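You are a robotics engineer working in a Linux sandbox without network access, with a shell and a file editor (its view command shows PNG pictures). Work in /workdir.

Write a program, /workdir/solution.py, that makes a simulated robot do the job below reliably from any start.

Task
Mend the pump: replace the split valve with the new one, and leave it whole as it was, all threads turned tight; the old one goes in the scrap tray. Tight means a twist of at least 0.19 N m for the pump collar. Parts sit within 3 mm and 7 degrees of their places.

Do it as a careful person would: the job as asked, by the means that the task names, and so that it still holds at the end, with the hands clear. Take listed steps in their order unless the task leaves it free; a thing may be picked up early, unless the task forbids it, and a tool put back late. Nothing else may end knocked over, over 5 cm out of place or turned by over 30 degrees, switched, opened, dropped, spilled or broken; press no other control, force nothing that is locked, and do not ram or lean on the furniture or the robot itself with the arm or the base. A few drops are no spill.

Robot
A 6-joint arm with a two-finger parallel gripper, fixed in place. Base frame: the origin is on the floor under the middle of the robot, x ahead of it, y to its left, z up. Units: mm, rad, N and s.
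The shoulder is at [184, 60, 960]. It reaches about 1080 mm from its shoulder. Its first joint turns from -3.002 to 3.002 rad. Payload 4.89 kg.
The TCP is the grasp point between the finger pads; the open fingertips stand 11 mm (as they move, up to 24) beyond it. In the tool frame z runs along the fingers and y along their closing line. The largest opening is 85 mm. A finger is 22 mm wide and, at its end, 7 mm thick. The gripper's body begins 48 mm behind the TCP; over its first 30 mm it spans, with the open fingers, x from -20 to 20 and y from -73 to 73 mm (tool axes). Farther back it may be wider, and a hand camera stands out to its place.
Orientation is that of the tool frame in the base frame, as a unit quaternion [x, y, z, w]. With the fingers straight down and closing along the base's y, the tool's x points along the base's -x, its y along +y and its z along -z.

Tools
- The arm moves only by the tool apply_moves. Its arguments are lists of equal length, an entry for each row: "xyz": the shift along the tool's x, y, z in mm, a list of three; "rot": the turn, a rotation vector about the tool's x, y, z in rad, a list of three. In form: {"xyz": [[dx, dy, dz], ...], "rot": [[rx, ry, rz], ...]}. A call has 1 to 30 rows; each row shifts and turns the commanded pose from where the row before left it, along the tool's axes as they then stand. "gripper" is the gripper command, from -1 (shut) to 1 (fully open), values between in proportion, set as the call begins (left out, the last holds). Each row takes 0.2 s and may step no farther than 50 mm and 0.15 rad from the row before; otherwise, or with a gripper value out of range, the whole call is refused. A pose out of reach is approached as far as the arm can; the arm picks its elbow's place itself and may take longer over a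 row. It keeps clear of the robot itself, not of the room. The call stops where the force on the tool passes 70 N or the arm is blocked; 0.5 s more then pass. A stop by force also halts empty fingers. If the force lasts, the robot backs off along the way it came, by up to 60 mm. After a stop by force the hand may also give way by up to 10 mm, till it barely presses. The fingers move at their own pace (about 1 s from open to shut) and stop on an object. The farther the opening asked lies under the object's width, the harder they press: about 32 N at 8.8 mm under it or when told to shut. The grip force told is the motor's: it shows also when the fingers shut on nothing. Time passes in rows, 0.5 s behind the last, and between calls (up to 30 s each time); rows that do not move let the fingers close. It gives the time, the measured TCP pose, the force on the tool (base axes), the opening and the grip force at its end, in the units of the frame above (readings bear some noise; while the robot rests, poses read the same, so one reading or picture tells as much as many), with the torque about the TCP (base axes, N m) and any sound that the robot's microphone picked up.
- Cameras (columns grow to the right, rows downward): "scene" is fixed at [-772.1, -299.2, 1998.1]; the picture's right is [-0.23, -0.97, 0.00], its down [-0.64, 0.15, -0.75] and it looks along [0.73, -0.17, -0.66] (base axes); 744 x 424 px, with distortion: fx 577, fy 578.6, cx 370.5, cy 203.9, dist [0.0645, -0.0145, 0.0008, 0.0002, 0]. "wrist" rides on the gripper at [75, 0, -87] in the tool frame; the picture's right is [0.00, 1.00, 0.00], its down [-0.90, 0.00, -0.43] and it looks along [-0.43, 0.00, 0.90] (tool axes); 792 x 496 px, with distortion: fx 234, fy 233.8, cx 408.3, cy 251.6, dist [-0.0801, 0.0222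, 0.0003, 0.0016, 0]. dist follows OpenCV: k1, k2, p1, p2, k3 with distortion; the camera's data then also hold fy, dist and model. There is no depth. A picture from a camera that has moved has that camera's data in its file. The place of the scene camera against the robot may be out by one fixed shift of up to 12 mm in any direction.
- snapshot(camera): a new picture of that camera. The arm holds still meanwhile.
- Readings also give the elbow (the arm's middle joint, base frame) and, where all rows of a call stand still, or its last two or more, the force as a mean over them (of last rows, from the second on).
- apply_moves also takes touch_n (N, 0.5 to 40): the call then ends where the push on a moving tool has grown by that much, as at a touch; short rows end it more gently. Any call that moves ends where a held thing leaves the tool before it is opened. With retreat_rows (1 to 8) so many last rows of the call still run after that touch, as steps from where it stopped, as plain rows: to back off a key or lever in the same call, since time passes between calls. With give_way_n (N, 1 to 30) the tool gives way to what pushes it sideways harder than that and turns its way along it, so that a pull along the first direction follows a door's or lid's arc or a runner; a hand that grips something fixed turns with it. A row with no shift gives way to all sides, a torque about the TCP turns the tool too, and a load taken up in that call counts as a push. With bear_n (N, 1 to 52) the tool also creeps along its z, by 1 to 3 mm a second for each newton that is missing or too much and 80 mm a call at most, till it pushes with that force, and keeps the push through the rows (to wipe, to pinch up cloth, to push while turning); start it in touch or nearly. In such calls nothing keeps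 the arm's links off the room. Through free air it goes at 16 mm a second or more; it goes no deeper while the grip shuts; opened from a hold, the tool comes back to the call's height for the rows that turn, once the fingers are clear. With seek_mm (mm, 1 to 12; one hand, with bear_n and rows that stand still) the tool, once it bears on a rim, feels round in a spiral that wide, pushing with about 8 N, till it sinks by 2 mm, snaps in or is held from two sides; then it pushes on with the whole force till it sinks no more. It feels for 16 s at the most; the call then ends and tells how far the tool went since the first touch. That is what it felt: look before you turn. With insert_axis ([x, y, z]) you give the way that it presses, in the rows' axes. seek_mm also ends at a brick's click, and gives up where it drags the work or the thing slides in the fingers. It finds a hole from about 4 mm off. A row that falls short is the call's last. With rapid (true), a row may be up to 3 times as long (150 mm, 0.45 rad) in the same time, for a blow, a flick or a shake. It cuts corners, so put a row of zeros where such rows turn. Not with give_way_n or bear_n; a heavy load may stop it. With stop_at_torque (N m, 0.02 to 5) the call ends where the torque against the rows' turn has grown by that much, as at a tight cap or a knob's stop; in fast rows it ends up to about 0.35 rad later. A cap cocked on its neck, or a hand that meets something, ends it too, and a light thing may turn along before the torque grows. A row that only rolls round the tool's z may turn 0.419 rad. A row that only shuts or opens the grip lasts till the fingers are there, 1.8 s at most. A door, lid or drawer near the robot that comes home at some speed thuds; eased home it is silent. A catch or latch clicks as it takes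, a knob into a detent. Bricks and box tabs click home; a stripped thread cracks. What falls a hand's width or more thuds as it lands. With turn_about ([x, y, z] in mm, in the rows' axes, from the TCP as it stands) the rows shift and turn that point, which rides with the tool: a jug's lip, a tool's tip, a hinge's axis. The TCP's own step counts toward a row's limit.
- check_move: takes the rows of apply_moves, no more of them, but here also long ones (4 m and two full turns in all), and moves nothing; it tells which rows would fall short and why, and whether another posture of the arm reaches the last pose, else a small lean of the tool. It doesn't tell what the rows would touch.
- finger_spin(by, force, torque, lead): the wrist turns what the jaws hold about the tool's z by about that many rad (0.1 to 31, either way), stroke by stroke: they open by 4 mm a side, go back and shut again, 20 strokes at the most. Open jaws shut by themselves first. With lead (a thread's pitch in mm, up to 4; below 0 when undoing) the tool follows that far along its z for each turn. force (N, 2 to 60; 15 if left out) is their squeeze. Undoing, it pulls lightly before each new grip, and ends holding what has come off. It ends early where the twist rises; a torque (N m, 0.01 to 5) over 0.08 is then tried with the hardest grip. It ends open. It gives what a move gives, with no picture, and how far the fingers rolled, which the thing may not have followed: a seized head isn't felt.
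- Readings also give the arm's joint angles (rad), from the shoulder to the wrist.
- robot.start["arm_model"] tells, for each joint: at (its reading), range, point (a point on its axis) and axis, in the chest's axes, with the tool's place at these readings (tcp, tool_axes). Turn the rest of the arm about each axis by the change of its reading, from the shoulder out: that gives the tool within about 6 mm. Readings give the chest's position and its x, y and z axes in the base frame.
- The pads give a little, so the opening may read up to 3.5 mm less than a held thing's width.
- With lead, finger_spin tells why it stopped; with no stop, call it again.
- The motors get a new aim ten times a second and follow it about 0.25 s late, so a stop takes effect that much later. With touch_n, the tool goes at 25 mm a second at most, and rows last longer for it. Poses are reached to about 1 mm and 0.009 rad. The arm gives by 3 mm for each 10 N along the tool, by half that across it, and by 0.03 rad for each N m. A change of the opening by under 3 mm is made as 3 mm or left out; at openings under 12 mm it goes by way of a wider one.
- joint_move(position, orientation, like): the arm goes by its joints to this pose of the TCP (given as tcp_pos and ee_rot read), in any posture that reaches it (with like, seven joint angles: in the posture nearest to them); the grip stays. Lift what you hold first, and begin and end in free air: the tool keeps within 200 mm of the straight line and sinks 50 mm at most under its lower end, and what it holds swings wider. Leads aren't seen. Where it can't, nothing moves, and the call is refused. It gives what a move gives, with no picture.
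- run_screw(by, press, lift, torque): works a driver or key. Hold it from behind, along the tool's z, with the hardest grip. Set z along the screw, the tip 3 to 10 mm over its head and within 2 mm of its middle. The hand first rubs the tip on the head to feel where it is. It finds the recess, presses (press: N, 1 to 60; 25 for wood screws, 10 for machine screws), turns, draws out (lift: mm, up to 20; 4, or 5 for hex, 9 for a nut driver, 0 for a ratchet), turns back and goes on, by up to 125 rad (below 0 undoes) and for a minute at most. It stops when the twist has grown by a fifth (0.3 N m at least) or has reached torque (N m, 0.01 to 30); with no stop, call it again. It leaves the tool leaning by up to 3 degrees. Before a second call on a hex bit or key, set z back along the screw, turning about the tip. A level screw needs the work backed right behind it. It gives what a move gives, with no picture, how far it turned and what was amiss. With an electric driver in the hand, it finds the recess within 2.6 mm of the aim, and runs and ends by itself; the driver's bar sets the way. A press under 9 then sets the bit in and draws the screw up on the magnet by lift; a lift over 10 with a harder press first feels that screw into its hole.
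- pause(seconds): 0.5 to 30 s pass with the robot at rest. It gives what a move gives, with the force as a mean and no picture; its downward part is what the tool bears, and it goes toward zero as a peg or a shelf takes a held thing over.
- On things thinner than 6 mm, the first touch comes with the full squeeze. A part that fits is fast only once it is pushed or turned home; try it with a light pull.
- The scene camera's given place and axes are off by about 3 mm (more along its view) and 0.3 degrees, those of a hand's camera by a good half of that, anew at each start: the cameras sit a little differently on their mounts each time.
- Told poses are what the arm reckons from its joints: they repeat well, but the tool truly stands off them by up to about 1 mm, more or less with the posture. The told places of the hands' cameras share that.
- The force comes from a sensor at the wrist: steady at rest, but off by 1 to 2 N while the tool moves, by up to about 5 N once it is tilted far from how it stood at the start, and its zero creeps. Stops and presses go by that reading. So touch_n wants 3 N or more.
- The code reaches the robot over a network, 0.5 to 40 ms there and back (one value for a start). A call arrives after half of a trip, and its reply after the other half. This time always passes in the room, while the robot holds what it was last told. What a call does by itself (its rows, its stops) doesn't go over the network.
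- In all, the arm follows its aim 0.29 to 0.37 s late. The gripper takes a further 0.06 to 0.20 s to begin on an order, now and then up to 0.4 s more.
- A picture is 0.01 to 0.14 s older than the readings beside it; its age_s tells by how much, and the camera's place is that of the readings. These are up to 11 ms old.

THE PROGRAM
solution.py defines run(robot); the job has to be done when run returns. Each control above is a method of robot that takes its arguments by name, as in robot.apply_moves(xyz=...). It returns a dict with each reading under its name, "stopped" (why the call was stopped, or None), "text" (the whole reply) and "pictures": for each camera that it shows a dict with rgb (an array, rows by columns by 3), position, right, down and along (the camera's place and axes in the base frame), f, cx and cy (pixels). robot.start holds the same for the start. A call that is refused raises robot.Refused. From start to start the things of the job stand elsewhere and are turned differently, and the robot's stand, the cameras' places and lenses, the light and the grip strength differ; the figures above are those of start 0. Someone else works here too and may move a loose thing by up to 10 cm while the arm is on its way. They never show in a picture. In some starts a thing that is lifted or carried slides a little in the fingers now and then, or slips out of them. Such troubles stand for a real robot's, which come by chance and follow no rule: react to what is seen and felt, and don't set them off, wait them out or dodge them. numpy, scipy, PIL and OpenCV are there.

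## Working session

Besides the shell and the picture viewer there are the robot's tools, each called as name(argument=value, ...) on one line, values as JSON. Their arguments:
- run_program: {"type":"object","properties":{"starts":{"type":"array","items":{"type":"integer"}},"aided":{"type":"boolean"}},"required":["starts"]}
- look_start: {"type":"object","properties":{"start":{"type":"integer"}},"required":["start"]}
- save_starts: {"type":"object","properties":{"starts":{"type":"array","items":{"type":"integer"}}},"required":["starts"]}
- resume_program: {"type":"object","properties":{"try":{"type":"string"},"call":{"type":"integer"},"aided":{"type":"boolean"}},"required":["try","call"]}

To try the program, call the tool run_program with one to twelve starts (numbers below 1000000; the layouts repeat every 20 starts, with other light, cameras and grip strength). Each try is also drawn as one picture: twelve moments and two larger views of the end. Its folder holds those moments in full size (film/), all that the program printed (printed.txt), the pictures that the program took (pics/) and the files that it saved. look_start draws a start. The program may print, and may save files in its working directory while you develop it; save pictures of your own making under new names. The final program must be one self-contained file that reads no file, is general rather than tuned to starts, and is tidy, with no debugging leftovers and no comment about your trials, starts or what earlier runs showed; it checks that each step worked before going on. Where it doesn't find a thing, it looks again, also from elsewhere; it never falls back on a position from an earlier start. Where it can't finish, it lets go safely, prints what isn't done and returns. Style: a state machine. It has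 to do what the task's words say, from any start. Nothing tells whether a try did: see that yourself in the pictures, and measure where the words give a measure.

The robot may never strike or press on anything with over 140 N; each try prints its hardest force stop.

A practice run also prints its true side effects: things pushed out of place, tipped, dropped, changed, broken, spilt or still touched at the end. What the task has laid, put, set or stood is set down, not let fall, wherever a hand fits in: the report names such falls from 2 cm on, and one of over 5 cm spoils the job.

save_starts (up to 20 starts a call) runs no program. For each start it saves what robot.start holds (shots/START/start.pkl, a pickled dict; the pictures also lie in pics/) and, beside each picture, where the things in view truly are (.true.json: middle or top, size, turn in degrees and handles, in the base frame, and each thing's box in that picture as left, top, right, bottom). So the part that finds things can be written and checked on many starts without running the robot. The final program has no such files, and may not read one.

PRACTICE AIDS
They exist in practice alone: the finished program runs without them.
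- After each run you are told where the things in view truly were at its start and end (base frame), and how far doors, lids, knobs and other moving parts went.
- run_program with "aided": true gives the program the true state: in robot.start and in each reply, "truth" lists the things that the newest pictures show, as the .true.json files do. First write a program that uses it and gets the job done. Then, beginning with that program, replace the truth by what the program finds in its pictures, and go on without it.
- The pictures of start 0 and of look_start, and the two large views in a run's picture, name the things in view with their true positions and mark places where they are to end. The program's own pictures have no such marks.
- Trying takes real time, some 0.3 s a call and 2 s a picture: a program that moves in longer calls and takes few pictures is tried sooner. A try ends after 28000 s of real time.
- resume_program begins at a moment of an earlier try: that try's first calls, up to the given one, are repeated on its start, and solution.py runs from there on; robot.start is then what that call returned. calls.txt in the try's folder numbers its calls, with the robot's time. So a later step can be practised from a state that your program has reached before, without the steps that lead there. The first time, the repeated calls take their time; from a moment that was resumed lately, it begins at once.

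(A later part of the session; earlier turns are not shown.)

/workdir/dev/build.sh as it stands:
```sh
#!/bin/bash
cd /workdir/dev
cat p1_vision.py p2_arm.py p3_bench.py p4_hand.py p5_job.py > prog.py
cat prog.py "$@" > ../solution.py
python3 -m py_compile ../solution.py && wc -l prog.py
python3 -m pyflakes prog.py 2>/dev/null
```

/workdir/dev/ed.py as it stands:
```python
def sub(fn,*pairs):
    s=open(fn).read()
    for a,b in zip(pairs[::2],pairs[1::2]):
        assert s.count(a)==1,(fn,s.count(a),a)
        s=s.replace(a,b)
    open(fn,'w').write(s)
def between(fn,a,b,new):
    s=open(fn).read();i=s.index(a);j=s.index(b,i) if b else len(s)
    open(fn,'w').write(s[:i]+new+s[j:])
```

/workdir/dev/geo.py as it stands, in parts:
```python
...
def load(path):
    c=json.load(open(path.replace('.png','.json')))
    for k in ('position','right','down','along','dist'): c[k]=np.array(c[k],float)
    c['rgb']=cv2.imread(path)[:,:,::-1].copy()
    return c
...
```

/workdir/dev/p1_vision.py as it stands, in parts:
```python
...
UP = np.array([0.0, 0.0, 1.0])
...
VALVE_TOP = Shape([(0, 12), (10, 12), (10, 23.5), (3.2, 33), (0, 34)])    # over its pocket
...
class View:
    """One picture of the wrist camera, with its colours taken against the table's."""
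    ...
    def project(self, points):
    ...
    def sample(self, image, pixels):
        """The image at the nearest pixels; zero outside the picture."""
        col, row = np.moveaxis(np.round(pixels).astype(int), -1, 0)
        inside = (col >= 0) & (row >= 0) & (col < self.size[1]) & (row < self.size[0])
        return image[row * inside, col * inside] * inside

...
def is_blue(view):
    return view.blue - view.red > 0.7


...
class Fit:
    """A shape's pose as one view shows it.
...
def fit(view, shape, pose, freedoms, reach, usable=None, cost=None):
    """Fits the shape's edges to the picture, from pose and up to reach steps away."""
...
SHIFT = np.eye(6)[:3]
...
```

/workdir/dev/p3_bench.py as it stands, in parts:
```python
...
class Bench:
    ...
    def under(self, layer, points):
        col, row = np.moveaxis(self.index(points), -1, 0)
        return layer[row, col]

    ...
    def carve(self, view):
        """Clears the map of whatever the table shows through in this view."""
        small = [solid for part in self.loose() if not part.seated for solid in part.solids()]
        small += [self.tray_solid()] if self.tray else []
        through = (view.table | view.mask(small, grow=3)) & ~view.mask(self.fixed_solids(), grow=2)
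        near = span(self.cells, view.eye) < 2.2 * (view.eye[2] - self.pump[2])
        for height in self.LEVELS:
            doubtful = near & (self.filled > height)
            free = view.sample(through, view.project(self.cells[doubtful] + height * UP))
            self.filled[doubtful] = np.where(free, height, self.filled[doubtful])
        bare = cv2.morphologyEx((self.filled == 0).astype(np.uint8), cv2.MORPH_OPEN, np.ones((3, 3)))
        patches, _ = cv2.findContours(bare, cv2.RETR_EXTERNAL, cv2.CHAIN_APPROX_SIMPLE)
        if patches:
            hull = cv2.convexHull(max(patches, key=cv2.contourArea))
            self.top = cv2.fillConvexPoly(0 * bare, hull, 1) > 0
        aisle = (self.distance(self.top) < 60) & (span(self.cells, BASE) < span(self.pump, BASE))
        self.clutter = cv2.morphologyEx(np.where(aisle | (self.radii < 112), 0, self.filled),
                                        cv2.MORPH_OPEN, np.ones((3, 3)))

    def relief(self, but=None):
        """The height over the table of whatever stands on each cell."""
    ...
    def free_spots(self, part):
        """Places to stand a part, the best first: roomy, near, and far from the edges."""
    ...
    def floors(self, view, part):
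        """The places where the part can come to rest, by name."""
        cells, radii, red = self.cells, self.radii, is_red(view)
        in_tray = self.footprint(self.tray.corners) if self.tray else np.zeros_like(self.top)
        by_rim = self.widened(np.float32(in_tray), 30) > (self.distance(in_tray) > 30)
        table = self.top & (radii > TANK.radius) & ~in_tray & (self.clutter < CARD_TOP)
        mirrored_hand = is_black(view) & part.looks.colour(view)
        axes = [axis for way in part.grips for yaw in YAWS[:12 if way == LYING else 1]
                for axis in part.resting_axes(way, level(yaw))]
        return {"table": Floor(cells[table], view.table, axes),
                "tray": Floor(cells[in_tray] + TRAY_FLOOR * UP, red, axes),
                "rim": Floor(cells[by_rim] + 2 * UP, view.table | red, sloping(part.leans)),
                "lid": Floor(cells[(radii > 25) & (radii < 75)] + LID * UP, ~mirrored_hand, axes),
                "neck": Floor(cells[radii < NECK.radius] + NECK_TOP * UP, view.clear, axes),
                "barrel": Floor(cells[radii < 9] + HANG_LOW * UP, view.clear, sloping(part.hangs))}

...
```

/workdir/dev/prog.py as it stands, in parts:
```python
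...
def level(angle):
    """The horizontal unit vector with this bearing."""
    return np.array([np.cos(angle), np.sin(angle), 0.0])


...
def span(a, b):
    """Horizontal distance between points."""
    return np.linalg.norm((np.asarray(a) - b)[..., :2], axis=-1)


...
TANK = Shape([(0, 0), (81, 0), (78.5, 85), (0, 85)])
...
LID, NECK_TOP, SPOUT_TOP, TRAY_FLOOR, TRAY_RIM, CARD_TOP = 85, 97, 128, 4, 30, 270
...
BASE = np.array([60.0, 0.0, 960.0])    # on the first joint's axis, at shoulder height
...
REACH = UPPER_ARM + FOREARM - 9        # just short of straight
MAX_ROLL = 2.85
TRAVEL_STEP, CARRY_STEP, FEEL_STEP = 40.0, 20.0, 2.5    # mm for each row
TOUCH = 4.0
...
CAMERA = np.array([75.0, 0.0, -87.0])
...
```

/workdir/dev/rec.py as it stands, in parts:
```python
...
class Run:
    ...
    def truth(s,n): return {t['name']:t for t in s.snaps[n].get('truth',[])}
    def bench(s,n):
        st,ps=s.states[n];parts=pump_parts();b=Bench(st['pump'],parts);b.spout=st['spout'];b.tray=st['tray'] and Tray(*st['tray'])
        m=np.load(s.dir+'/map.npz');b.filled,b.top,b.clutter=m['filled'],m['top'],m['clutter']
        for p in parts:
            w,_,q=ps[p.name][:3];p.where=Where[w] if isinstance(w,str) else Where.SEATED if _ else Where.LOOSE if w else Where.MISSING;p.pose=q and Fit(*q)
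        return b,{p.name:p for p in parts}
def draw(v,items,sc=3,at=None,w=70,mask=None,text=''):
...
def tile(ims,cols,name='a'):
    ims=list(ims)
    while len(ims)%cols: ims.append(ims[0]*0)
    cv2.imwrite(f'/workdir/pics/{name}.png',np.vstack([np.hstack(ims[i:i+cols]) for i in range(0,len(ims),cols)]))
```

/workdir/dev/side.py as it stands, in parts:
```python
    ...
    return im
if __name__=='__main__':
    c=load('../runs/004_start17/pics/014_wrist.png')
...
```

```bash
cd /workdir/dev; cp prog.py prog_before_overhang.py; cat > e1.py <<'E'
from ed import *
sub('p3_bench.py',
'''        self.clutter = cv2.morphologyEx(np.where(aisle | (self.radii < 112), 0, self.filled),
                                        cv2.MORPH_OPEN, np.ones((3, 3)))
''',
'''        clutter = np.where(aisle | (self.radii < 112), 0, self.filled)
        self.clutter = self.with_overhangs(cv2.morphologyEx(clutter, cv2.MORPH_OPEN, np.ones((3, 3))))

    def with_overhangs(self, clutter):
        """Adds the space behind tall things at the back, since a leaflet leans over bare table."""
        cells, back = self.cells, level(self.spout)
        tall = clutter * (self.top & (clutter > 150) & (self.offsets @ back > 150))
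        behind = [self.under(tall, cells - lean * back) for lean in range(12, 180, 12)]
        return np.max([clutter, *behind], axis=0)
''',
'''        table = self.top & (radii > TANK.radius) & ~in_tray & (self.clutter < CARD_TOP)
''',
'''        table = self.top & (radii > TANK.radius) & ~in_tray & (self.clutter < CARD_TOP)
        table &= span(cells, BASE) < FARTHEST_GRASP
''')
sub('p2_arm.py',
'''MAX_ROLL = 2.85
''',
'''FARTHEST_GRASP = 1060.0                # from the base, with the hand leaning well out
MAX_ROLL = 2.85
''')
E
python3 e1.py; ./build.sh; cat > t1.py <<'E'
from rec import *
import time
ims=[]
for d in sorted(glob.glob('/workdir/runs/021_start*')+glob.glob('/workdir/runs/022_start*')+['/workdir/runs/034_start79']):
    try: R=Run(d.split('/')[-1])
    except Exception as e: print(d,'no rec'); continue
    n=sorted(R.states)[0]
    b,ps=R.bench(n)
    s0=[next(b.free_spots(ps['plunger']))]
    old=b.clutter.copy();t=time.time();b.clutter=b.with_overhangs(b.clutter);t=time.time()-t
    s1=[next(b.free_spots(ps['plunger']))]
    ch=b.clutter!=old
    print(d[-12:],round(t,2),b.clutter.dtype,'spot moved',round(float(span(s0[0],s1[0]))),'nearest change',round(b.radii[ch].min()) if ch.any() else None)
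    im=cv2.applyColorMap(np.uint8(b.relief()/270*255),cv2.COLORMAP_JET); im[ch]=(255,0,255)
    im[~b.top]//=2
    for k,t in R.truth(n).items():
        pass
    ims.append(im[::-1])
tile(ims,6)
E
python3 t1.py
```

```text
1666 prog.py
021_start100 0.04 float32 spot moved 0 nearest change 302
021_start101 0.03 float32 spot moved 0 nearest change 304
021_start102 0.03 float32 spot moved 0 nearest change 271
021_start103 0.03 float32 spot moved 0 nearest change 293
021_start104 0.03 float32 spot moved 0 nearest change 325
021_start105 0.03 float32 spot moved 0 nearest change 217
021_start106 0.03 float32 spot moved 0 nearest change 302
021_start107 0.03 float32 spot moved 0 nearest change 298
021_start108 0.03 float32 spot moved 0 nearest change 277
021_start109 0.03 float32 spot moved 0 nearest change 213
022_start110 0.03 float32 spot moved 0 nearest change 270
022_start111 0.03 float32 spot moved 0 nearest change 232
022_start112 0.03 float32 spot moved 0 nearest change 272
022_start113 0.03 float32 spot moved 0 nearest change 280
022_start114 0.03 float32 spot moved 0 nearest change 325
022_start115 0.03 float32 spot moved 0 nearest change 308
022_start116 0.03 float32 spot moved 0 nearest change 210
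022_start117 0.03 float32 spot moved 0 nearest change 253
022_start118 0.03 float32 spot moved 0 nearest change 301
022_start119 0.03 float32 spot moved 0 nearest change 232
/034_start79 0.03 float32 spot moved 0 nearest change 242
```

View /workdir/pics/a.png

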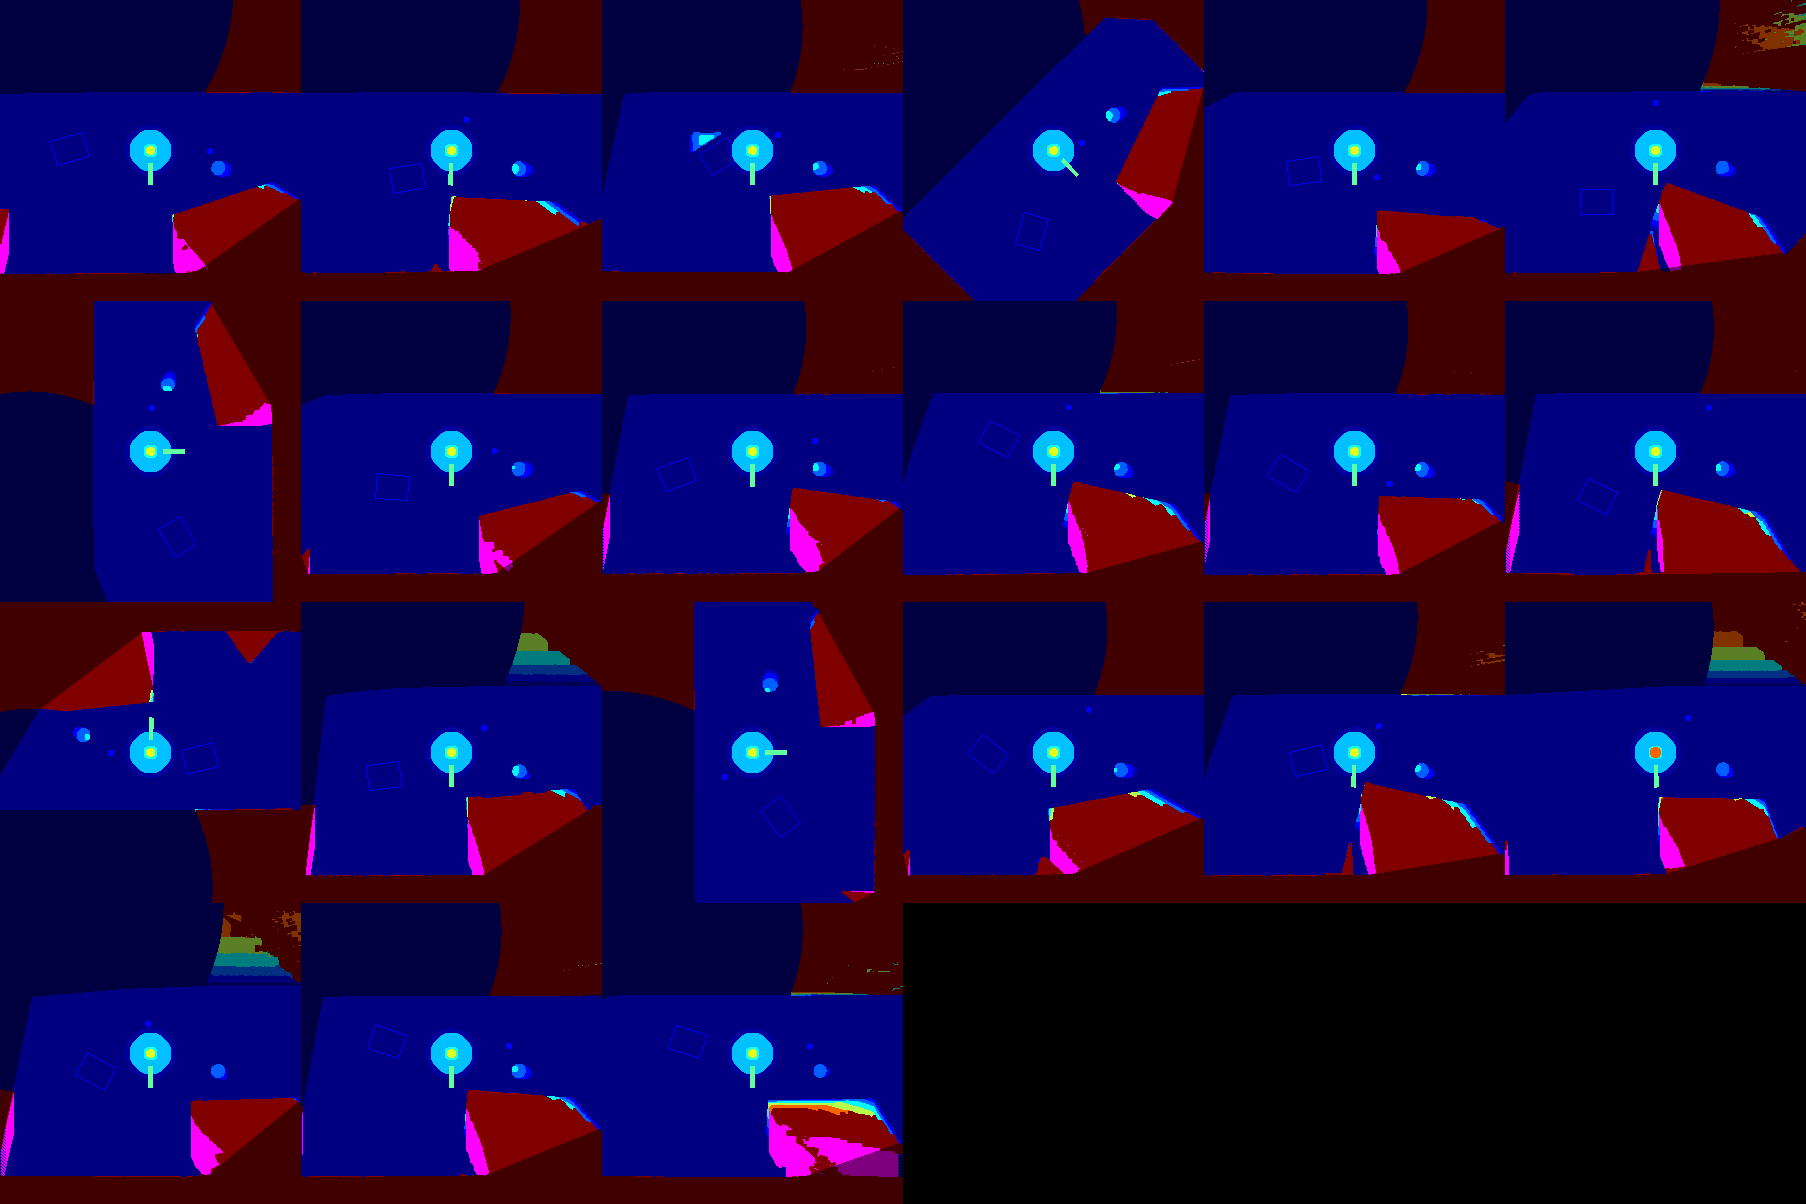

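```bash
cd /workdir/dev; ./build.sh; cd ..; cmp solution.py dev/prog.py && echo clean; awk 'length>104' solution.py | wc -l; grep -n -E "truth|open\(|pickle|imwrite|np\.save|np\.load" solution.py; md5sum solution.py
```

```text
1666 prog.py
clean
0
193dcffcecd54646c520a8f402b699cd  solution.py
```

run_program(starts=[300,301,302,303,304,305,306,307,308,309])

```text
start 300: the program ran to its end; ended at 635 s after 247 calls; force stops 0; side effects: none; picture: runs/035_start300/film.png
truly, at the start (base frame, mm): new valve middle [757.0, -648.0, 757.0], turned -104.0 degrees; pump barrel middle [520.0, -645.0, 869.0], turned 180.0 degrees; pump plunger middle [520.0, -645.0, 904.0], turned 180.0 degrees; pump collar middle [520.0, -645.0, 838.0], turned 180.0 degrees; plunger top middle [520.0, -645.0, 939.0], turned 180.0 degrees; spump scrap top [203.0, -638.0, 744.0], turned -164.0 degrees
truly, at the end (base frame, mm): pump barrel middle [520.0, -645.0, 869.0], turned 176.0 degrees; pump plunger middle [520.0, -645.0, 904.0], turned -179.0 degrees; pump collar middle [520.0, -645.0, 838.0], turned -174.0 degrees; plunger top middle [520.0, -645.0, 939.0], turned -179.0 degrees; split valve middle [203.0, -637.0, 761.0], turned 150.0 degrees; spump scrap top [203.0, -638.0, 744.0], turned -164.0 degrees; plunger rest middle [790.0, -715.0, 754.0], turned 180.0 degrees; scrap tray middle [203.0, -638.0, 755.0], turned -164.0 degrees
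Trying to fit the new valve: the new valve slipped out of the fingers.
Trying to fit the new valve: the new valve slipped out of the fingers.
Trying to fit the new valve: the new valve is not where it was.
The pump is mended and the split valve is in the scrap tray.

start 301: the program ran to its end; ended at 482 s after 180 calls; force stops 0; side effects: none; picture: runs/035_start301/film.png
truly, at the start (base frame, mm): new valve middle [632.0, -470.0, 757.0], turned -155.0 degrees; pump barrel middle [570.0, -595.0, 869.0], turned 180.0 degrees; pump plunger middle [570.0, -595.0, 904.0], turned 180.0 degrees; pump collar middle [570.0, -595.0, 838.0], turned 180.0 degrees; plunger top middle [570.0, -595.0, 939.0], turned 180.0 degrees; spump scrap top [399.0, -704.0, 744.0], turned -171.0 degrees
truly, at the end (base frame, mm): pump barrel middle [570.0, -595.0, 869.0], turned 177.0 degrees; pump plunger middle [570.0, -595.0, 904.0], turned -179.0 degrees; pump collar middle [570.0, -595.0, 838.0], turned -178.0 degrees; plunger top middle [570.0, -595.0, 939.0], turned -179.0 degrees; split valve middle [399.0, -704.0, 761.0], turned 165.0 degrees; spump scrap top [399.0, -704.0, 744.0], turned -171.0 degrees; scrap tray middle [399.0, -704.0, 755.0], turned -171.0 degrees; plunger rest middle [840.0, -665.0, 754.0], turned 180.0 degrees; sauce pump leaflet middle [772.0, -882.0, 873.0], turned 177.0 degrees
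The pump is mended and the split valve is in the scrap tray.

start 302: the program ran to its end; ended at 547 s after 194 calls; force stops 0; side effects: none; picture: runs/035_start302/film.png
truly, at the start (base frame, mm): new valve middle [671.0, -433.0, 757.0], turned 38.0 degrees; pump barrel middle [570.0, -495.0, 869.0], turned 180.0 degrees; pump plunger middle [570.0, -495.0, 904.0], turned 180.0 degrees; pump collar middle [570.0, -495.0, 838.0], turned 180.0 degrees; plunger top middle [570.0, -495.0, 939.0], turned 180.0 degrees; spump scrap top [395.0, -472.0, 744.0], turned -179.0 degrees; scrap tray middle [395.0, -472.0, 755.0], turned -179.0 degrees
truly, at the end (base frame, mm): pump barrel middle [570.0, -495.0, 869.0], turned -138.0 degrees; pump plunger middle [569.0, -495.0, 904.0], turned -179.0 degrees; pump collar middle [570.0, -495.0, 838.0], turned 172.0 degrees; plunger top middle [569.0, -495.0, 939.0], turned -179.0 degrees; split valve middle [395.0, -472.0, 761.0], turned 165.0 degrees; spump scrap top [395.0, -473.0, 744.0], turned -179.0 degrees; scrap tray middle [395.0, -473.0, 755.0], turned -179.0 degrees; plunger rest middle [840.0, -565.0, 754.0], turned 180.0 degrees; sauce pump leaflet middle [855.0, -748.0, 873.0], turned -174.0 degrees
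Trying to put the barrel back: the barrel is not where it was.
The pump is mended and the split valve is in the scrap tray.

start 303: the program ran to its end; ended at 563 s after 221 calls; force stops 0; side effects: none; picture: runs/035_start303/film.png
truly, at the start (base frame, mm): new valve middle [761.0, -377.0, 757.0], turned -8.0 degrees; pump barrel middle [647.0, -407.0, 869.0], turned -135.0 degrees; pump plunger middle [647.0, -407.0, 904.0], turned -135.0 degrees; pump collar middle [647.0, -407.0, 838.0], turned -135.0 degrees; plunger top middle [647.0, -407.0, 939.0], turned -135.0 degrees; spump scrap top [562.0, -726.0, 744.0], turned -105.0 degrees
truly, at the end (base frame, mm): pump barrel middle [647.0, -407.0, 869.0], turned -138.0 degrees; pump plunger middle [647.0, -407.0, 904.0], turned -136.0 degrees; pump collar middle [647.0, -407.0, 838.0], turned -112.0 degrees; plunger top middle [647.0, -407.0, 939.0], turned -136.0 degrees; split valve middle [560.0, -724.0, 761.0], turned -107.0 degrees; spump scrap top [562.0, -726.0, 744.0], turned -105.0 degrees; plunger rest middle [887.0, -265.0, 754.0], turned -135.0 degrees; scrap tray middle [562.0, -726.0, 755.0], turned -105.0 degrees
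Trying to unscrew the collar: the collar slipped out of the fingers.
Trying to put the split valve in the scrap tray: the split valve slipped out of the fingers.
The pump is mended and the split valve is in the scrap tray.

start 304: the program ran to its end; ended at 499 s after 180 calls; force stops 0; side effects: none; picture: runs/035_start304/film.png
truly, at the start (base frame, mm): new valve middle [610.0, -703.0, 757.0], turned 109.0 degrees; pump barrel middle [520.0, -595.0, 869.0], turned 180.0 degrees; pump plunger middle [520.0, -595.0, 904.0], turned 180.0 degrees; pump collar middle [520.0, -595.0, 838.0], turned 180.0 degrees; plunger top middle [520.0, -595.0, 939.0], turned 180.0 degrees; spump scrap top [318.0, -680.0, 744.0], turned -172.0 degrees
truly, at the end (base frame, mm): pump barrel middle [520.0, -596.0, 869.0], turned 180.0 degrees; pump plunger middle [520.0, -595.0, 904.0], turned 180.0 degrees; pump collar middle [520.0, -595.0, 838.0], turned -174.0 degrees; plunger top middle [520.0, -595.0, 939.0], turned 180.0 degrees; split valve middle [318.0, -680.0, 761.0], turned 165.0 degrees; spump scrap top [318.0, -680.0, 744.0], turned -172.0 degrees; scrap tray middle [318.0, -680.0, 755.0], turned -172.0 degrees; plunger rest middle [790.0, -665.0, 754.0], turned 180.0 degrees
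The pump is mended and the split valve is in the scrap tray.

start 305: the program ran to its end; ended at 713 s after 280 calls; force stops 0; side effects: none; picture: runs/035_start305/film.png
truly, at the start (base frame, mm): new valve middle [624.0, -404.0, 757.0], turned 139.0 degrees; pump barrel middle [620.0, -595.0, 869.0], turned 180.0 degrees; pump plunger middle [620.0, -595.0, 904.0], turned 180.0 degrees; pump collar middle [620.0, -595.0, 838.0], turned 180.0 degrees; plunger top middle [620.0, -595.0, 939.0], turned 180.0 degrees; spump scrap top [390.0, -798.0, 744.0], turned 179.0 degrees
truly, at the end (base frame, mm): pump barrel middle [620.0, -594.0, 869.0], turned 179.0 degrees; pump plunger middle [620.0, -595.0, 904.0], turned 43.0 degrees; pump collar middle [620.0, -595.0, 838.0], turned -44.0 degrees; plunger top middle [620.0, -595.0, 939.0], turned 43.0 degrees; split valve middle [389.0, -798.0, 761.0], turned 167.0 degrees; spump scrap top [390.0, -798.0, 744.0], turned 179.0 degrees; plunger rest middle [890.0, -665.0, 754.0], turned 180.0 degrees; sauce pump leaflet middle [827.0, -883.0, 873.0], turned 160.0 degrees; scrap tray middle [390.0, -798.0, 755.0], turned 179.0 degrees
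Trying to put the collar back: the collar slipped out of the fingers.
Trying to put the collar back: the collar slipped out of the fingers.
The pump is mended and the split valve is in the scrap tray.

start 306: the program ran to its end; ended at 760 s after 293 calls; force stops 0; side effects: none; picture: runs/035_start306/film.png
truly, at the start (base frame, mm): new valve middle [549.0, 546.0, 757.0], turned -101.0 degrees; pump barrel middle [545.0, 370.0, 869.0], turned -90.0 degrees; pump plunger middle [545.0, 370.0, 904.0], turned -90.0 degrees; pump collar middle [545.0, 370.0, 838.0], turned -90.0 degrees; plunger top middle [545.0, 370.0, 939.0], turned -90.0 degrees; spump scrap top [650.0, 30.0, 744.0], turned -59.0 degrees; scrap tray middle [650.0, 30.0, 755.0], turned -59.0 degrees
truly, at the end (base frame, mm): pump barrel middle [545.0, 370.0, 869.0], turned 14.0 degrees; pump plunger middle [545.0, 369.0, 904.0], turned -89.0 degrees; pump collar middle [545.0, 370.0, 838.0], turned -82.0 degrees; plunger top middle [545.0, 369.0, 939.0], turned -89.0 degrees; split valve middle [649.0, 30.0, 761.0], turned -82.0 degrees; spump scrap top [650.0, 30.0, 744.0], turned -59.0 degrees; plunger rest middle [615.0, 640.0, 754.0], turned -90.0 degrees
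Trying to lift the barrel off: the barrel slipped out of the fingers.
Trying to lift the barrel off: the barrel is not where it was.
Trying to lift the barrel off: the barrel is not where it was.
The pump is mended and the split valve is in the scrap tray.

start 307: the program ran to its end; ended at 488 s after 180 calls; force stops 0; side effects: none; picture: runs/035_start307/film.png
truly, at the start (base frame, mm): new valve middle [743.0, -543.0, 757.0], turned 129.0 degrees; pump barrel middle [570.0, -545.0, 869.0], turned 180.0 degrees; pump plunger middle [570.0, -545.0, 904.0], turned 180.0 degrees; pump collar middle [570.0, -545.0, 838.0], turned 180.0 degrees; plunger top middle [570.0, -545.0, 939.0], turned 180.0 degrees; spump scrap top [339.0, -684.0, 744.0], turned 175.0 degrees
truly, at the end (base frame, mm): pump barrel middle [570.0, -546.0, 869.0], turned 179.0 degrees; pump plunger middle [570.0, -546.0, 904.0], turned -180.0 degrees; pump collar middle [570.0, -545.0, 838.0], turned 177.0 degrees; plunger top middle [570.0, -546.0, 939.0], turned -180.0 degrees; split valve middle [338.0, -685.0, 761.0], turned 165.0 degrees; spump scrap top [339.0, -684.0, 744.0], turned 175.0 degrees; scrap tray middle [339.0, -684.0, 755.0], turned 175.0 degrees; plunger rest middle [840.0, -615.0, 754.0], turned 180.0 degrees
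The pump is mended and the split valve is in the scrap tray.

start 308: the program ran to its end; ended at 499 s after 179 calls; force stops 0; side effects: none; picture: runs/035_start308/film.png
truly, at the start (base frame, mm): new valve middle [770.0, -453.0, 757.0], turned 24.0 degrees; pump barrel middle [520.0, -495.0, 869.0], turned 180.0 degrees; pump plunger middle [520.0, -495.0, 904.0], turned 180.0 degrees; pump collar middle [520.0, -495.0, 838.0], turned 180.0 degrees; plunger top middle [520.0, -495.0, 939.0], turned 180.0 degrees; spump scrap top [222.0, -586.0, 744.0], turned -160.0 degrees
truly, at the end (base frame, mm): pump barrel middle [520.0, -495.0, 869.0], turned -178.0 degrees; pump plunger middle [520.0, -495.0, 904.0], turned -179.0 degrees; pump collar middle [520.0, -495.0, 838.0], turned 172.0 degrees; plunger top middle [520.0, -495.0, 939.0], turned -179.0 degrees; split valve middle [221.0, -585.0, 761.0], turned 165.0 degrees; spump scrap top [222.0, -586.0, 744.0], turned -160.0 degrees; plunger rest middle [790.0, -565.0, 754.0], turned 180.0 degrees; scrap tray middle [222.0, -586.0, 755.0], turned -160.0 degrees
The pump is mended and the split valve is in the scrap tray.

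start 309: the program ran to its end; ended at 493 s after 185 calls; force stops 0; side effects: none; picture: runs/035_start309/film.png
truly, at the start (base frame, mm): new valve middle [582.0, -372.0, 757.0], turned -95.0 degrees; pump barrel middle [520.0, -545.0, 869.0], turned 180.0 degrees; pump plunger middle [520.0, -545.0, 904.0], turned 180.0 degrees; pump collar middle [520.0, -545.0, 838.0], turned 180.0 degrees; plunger top middle [520.0, -545.0, 939.0], turned 180.0 degrees; spump scrap top [306.0, -493.0, 744.0], turned 151.0 degrees
truly, at the end (base frame, mm): pump barrel middle [520.0, -545.0, 869.0], turned -180.0 degrees; pump plunger middle [520.0, -546.0, 904.0], turned 180.0 degrees; pump collar middle [520.0, -545.0, 838.0], turned -178.0 degrees; plunger top middle [520.0, -546.0, 939.0], turned 180.0 degrees; split valve middle [307.0, -492.0, 761.0], turned 135.0 degrees; spump scrap top [306.0, -493.0, 744.0], turned 151.0 degrees; scrap tray middle [306.0, -493.0, 755.0], turned 151.0 degrees; plunger rest middle [790.0, -615.0, 754.0], turned 180.0 degrees; sauce pump leaflet middle [779.0, -801.0, 873.0], turned 167.0 degrees
The pump is mended and the split valve is in the scrap tray.
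```

```bash
cd /workdir/runs/035_start300; ls; ls pics | head -8; ls pics | wc -l; sed -n 1,12p calls.txt | cut -c1-250; grep -n -E "spin|torque" calls.txt | cut -c1-300; cat pics/$(ls pics | grep wrist.json | tail -1) | head -c 900
```

```text
calls.txt
film
film.png
pics
printed.txt
solution.py
000_scene.json
000_scene.png
000_wrist.json
000_wrist.png
003_wrist.json
003_wrist.png
007_wrist.json
007_wrist.png
108
1 1.1 s apply_moves
2 4.3 s apply_moves
3 4.4 s snapshot
4 7.5 s apply_moves
5 8.9 s apply_moves
6 8.9 s snapshot
7 13.7 s apply_moves
8 14.8 s apply_moves
9 14.8 s snapshot
10 21.8 s apply_moves
11 23.5 s apply_moves
12 23.5 s snapshot
35:35 129.0 s finger_spin
36:36 175.8 s finger_spin
212:212 563.8 s finger_spin
213:213 586.4 s finger_spin
{"position": [489.1, -575.9, 1112.4], "right": [0.9022, 0.4313, -0.0016], "down": [0.3898, -0.8138, 0.4311], "along": [0.1846, -0.3895, -0.9023], "f": 234.0, "cx": 408.3, "cy": 251.6, "fy": 233.8, "dist": [-0.0801, 0.0222, 0.0003, 0.0016, 0], "model": "radial", "age_s": 0.035}
```

View /workdir/runs/035_start300/film.png

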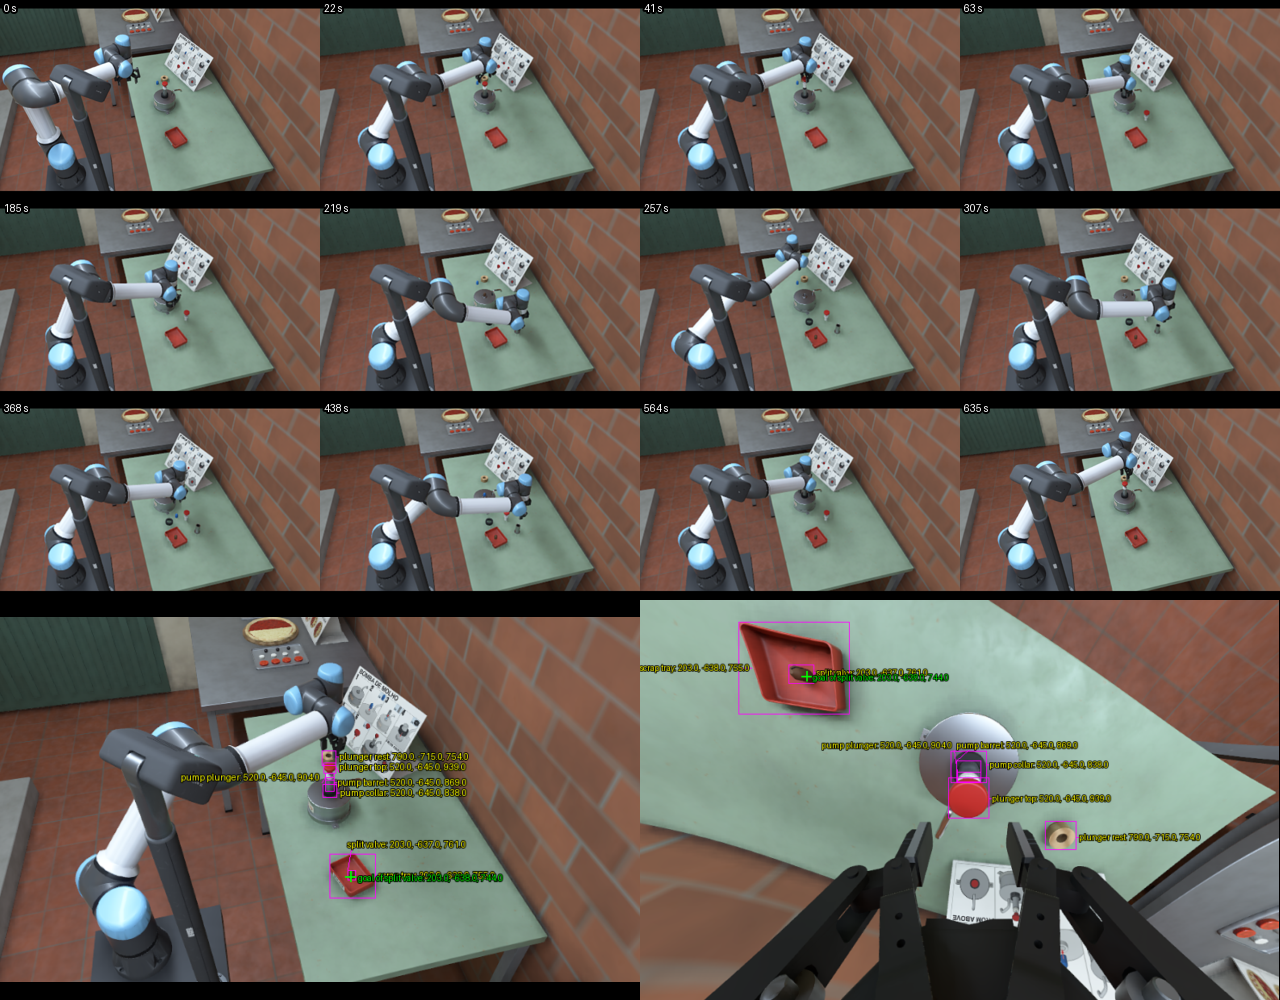

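```bash
cd /workdir/dev; cat > seatcheck.py <<'E'
from rec import *
import json,sys
def view(f):
    j=json.load(open(f[:-3]+'json')); j['rgb']=cv2.imread(f)[:,:,::-1].copy()
    ax=np.array([j[k] for k in('right','down','along')]); loc=np.array([[0,1,0],[-.9,0,-.43],[-.43,0,.9]])
    rot=Rotation.from_matrix(ax.T@loc)
    return View(dict(pictures={'wrist':j},tcp_pos=np.array(j['position'])-rot.apply(CAMERA),ee_rot=rot.as_quat(),opening=33))
if __name__=='__main__':
    ims=[]
    for a in sys.argv[1:]:
        name,x,y=a.split(','); p=np.array([float(x),float(y),740.])
        best=None
        for f in sorted(glob.glob(f'/workdir/runs/{name}/pics/*_wrist.png')):
            v=view(f)
            if span(v.tcp,p)<25 and 860<v.tcp[2]<930 and v.sample(is_blue(v),v.project(p+[0,0,108])): best=f,v
        f,v=best
        ims.append(draw(v,[],sc=4,at=p+[0,0,103],w=40,text=name[-3:]+' '+f.split('/')[-1][:3]))
        r=fit(v,VALVE_TOP,Fit(p+85*UP,UP),SHIFT,3); print(name,f[-13:],np.round(r.foot-p-85*UP,1),round(r.support,2))
    tile(ims,5)
E
python3 seatcheck.py 035_start300,520,-645 035_start301,570,-595 035_start302,570,-495 035_start303,647,-407 035_start304,520,-595 035_start305,620,-595 035_start306,545,370 035_start307,570,-545 035_start308,520,-495 035_start309,520,-545
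```

```text
035_start300 198_wrist.png [-1.2  2.9  3.7] 1.0
035_start301 122_wrist.png [-3.3  2.2  0.2] 1.0
035_start302 133_wrist.png [-3.9  2.5  3.7] 1.0
035_start303 171_wrist.png [-2.7  2.3  0.9] 1.0
035_start304 128_wrist.png [-1.1  2.3  2.4] 1.0
035_start305 122_wrist.png [-4.7  1.  -0.8] 1.0
035_start306 246_wrist.png [ 1.2 -0.2 -1.5] 1.0
035_start307 123_wrist.png [ 0.5 -1.2 -2.9] 1.0
035_start308 124_wrist.png [-2.7  3.4  3.1] 1.0
035_start309 130_wrist.png [-2.6  0.8 -0.8] 1.0
```

View /workdir/pics/a.png

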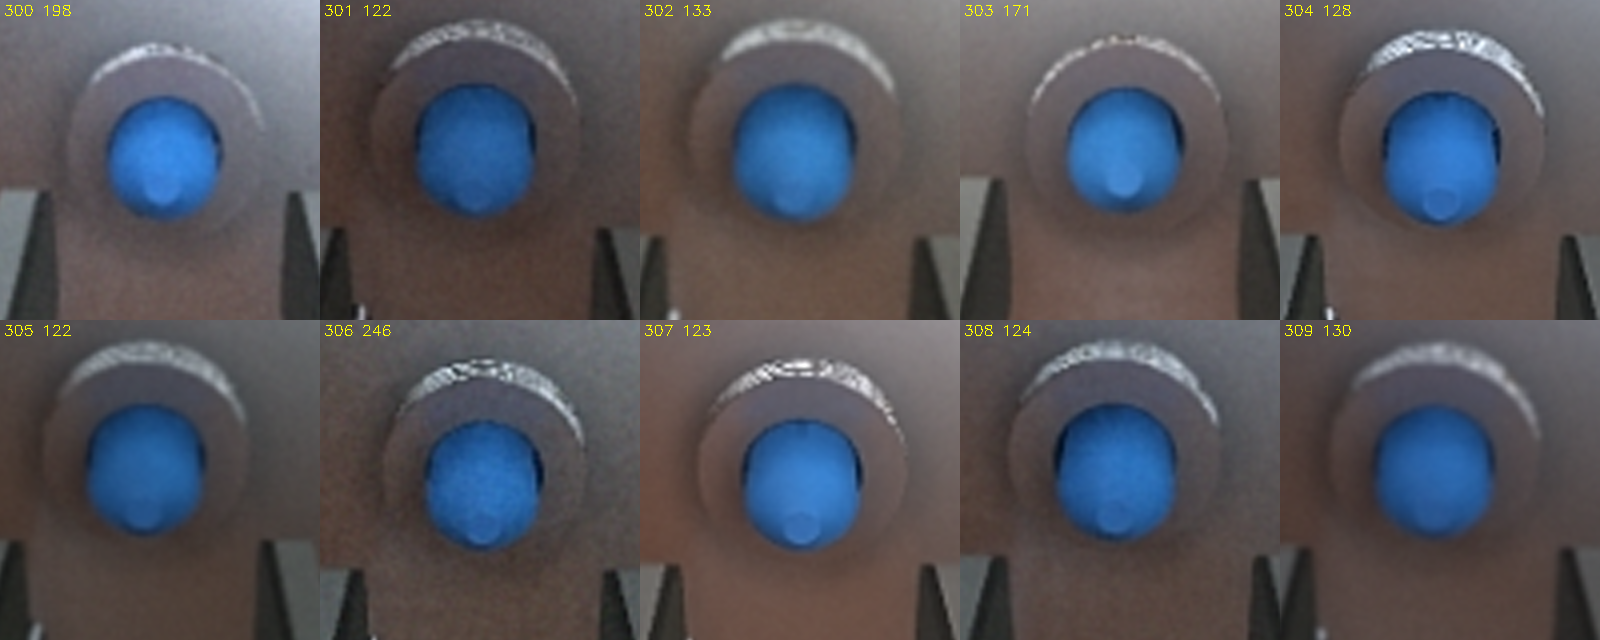

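```bash
cd /workdir/dev; cat > sheet.py <<'E'
from seatcheck import *
def sheet(name,lo,hi,cols=6,w=110,sc=1.3):
    ims=[]
    for f in sorted(glob.glob(f'/workdir/runs/{name}/pics/*_wrist.png')):
        n=int(f.split('/')[-1][:3])
        if lo<=n<=hi:
            v=view(f); ims.append(draw(v,[],sc=sc,at=v.tcp+v.rot[:,2]*40,w=w,text=f'{name[-3:]} {n} {np.round(v.tcp).astype(int)}'))
    return ims
if __name__=='__main__':
    ims=[]
    for a in sys.argv[1:]:
        n,lo,hi=a.split(','); ims+=sheet(n,int(lo),int(hi))
    tile(ims,6)
E
python3 sheet.py 035_start302,52,72 035_start302,134,160; cp ../pics/a.png ../pics/b302.png; python3 sheet.py 035_start306,45,175
```

```text
(no output)
```

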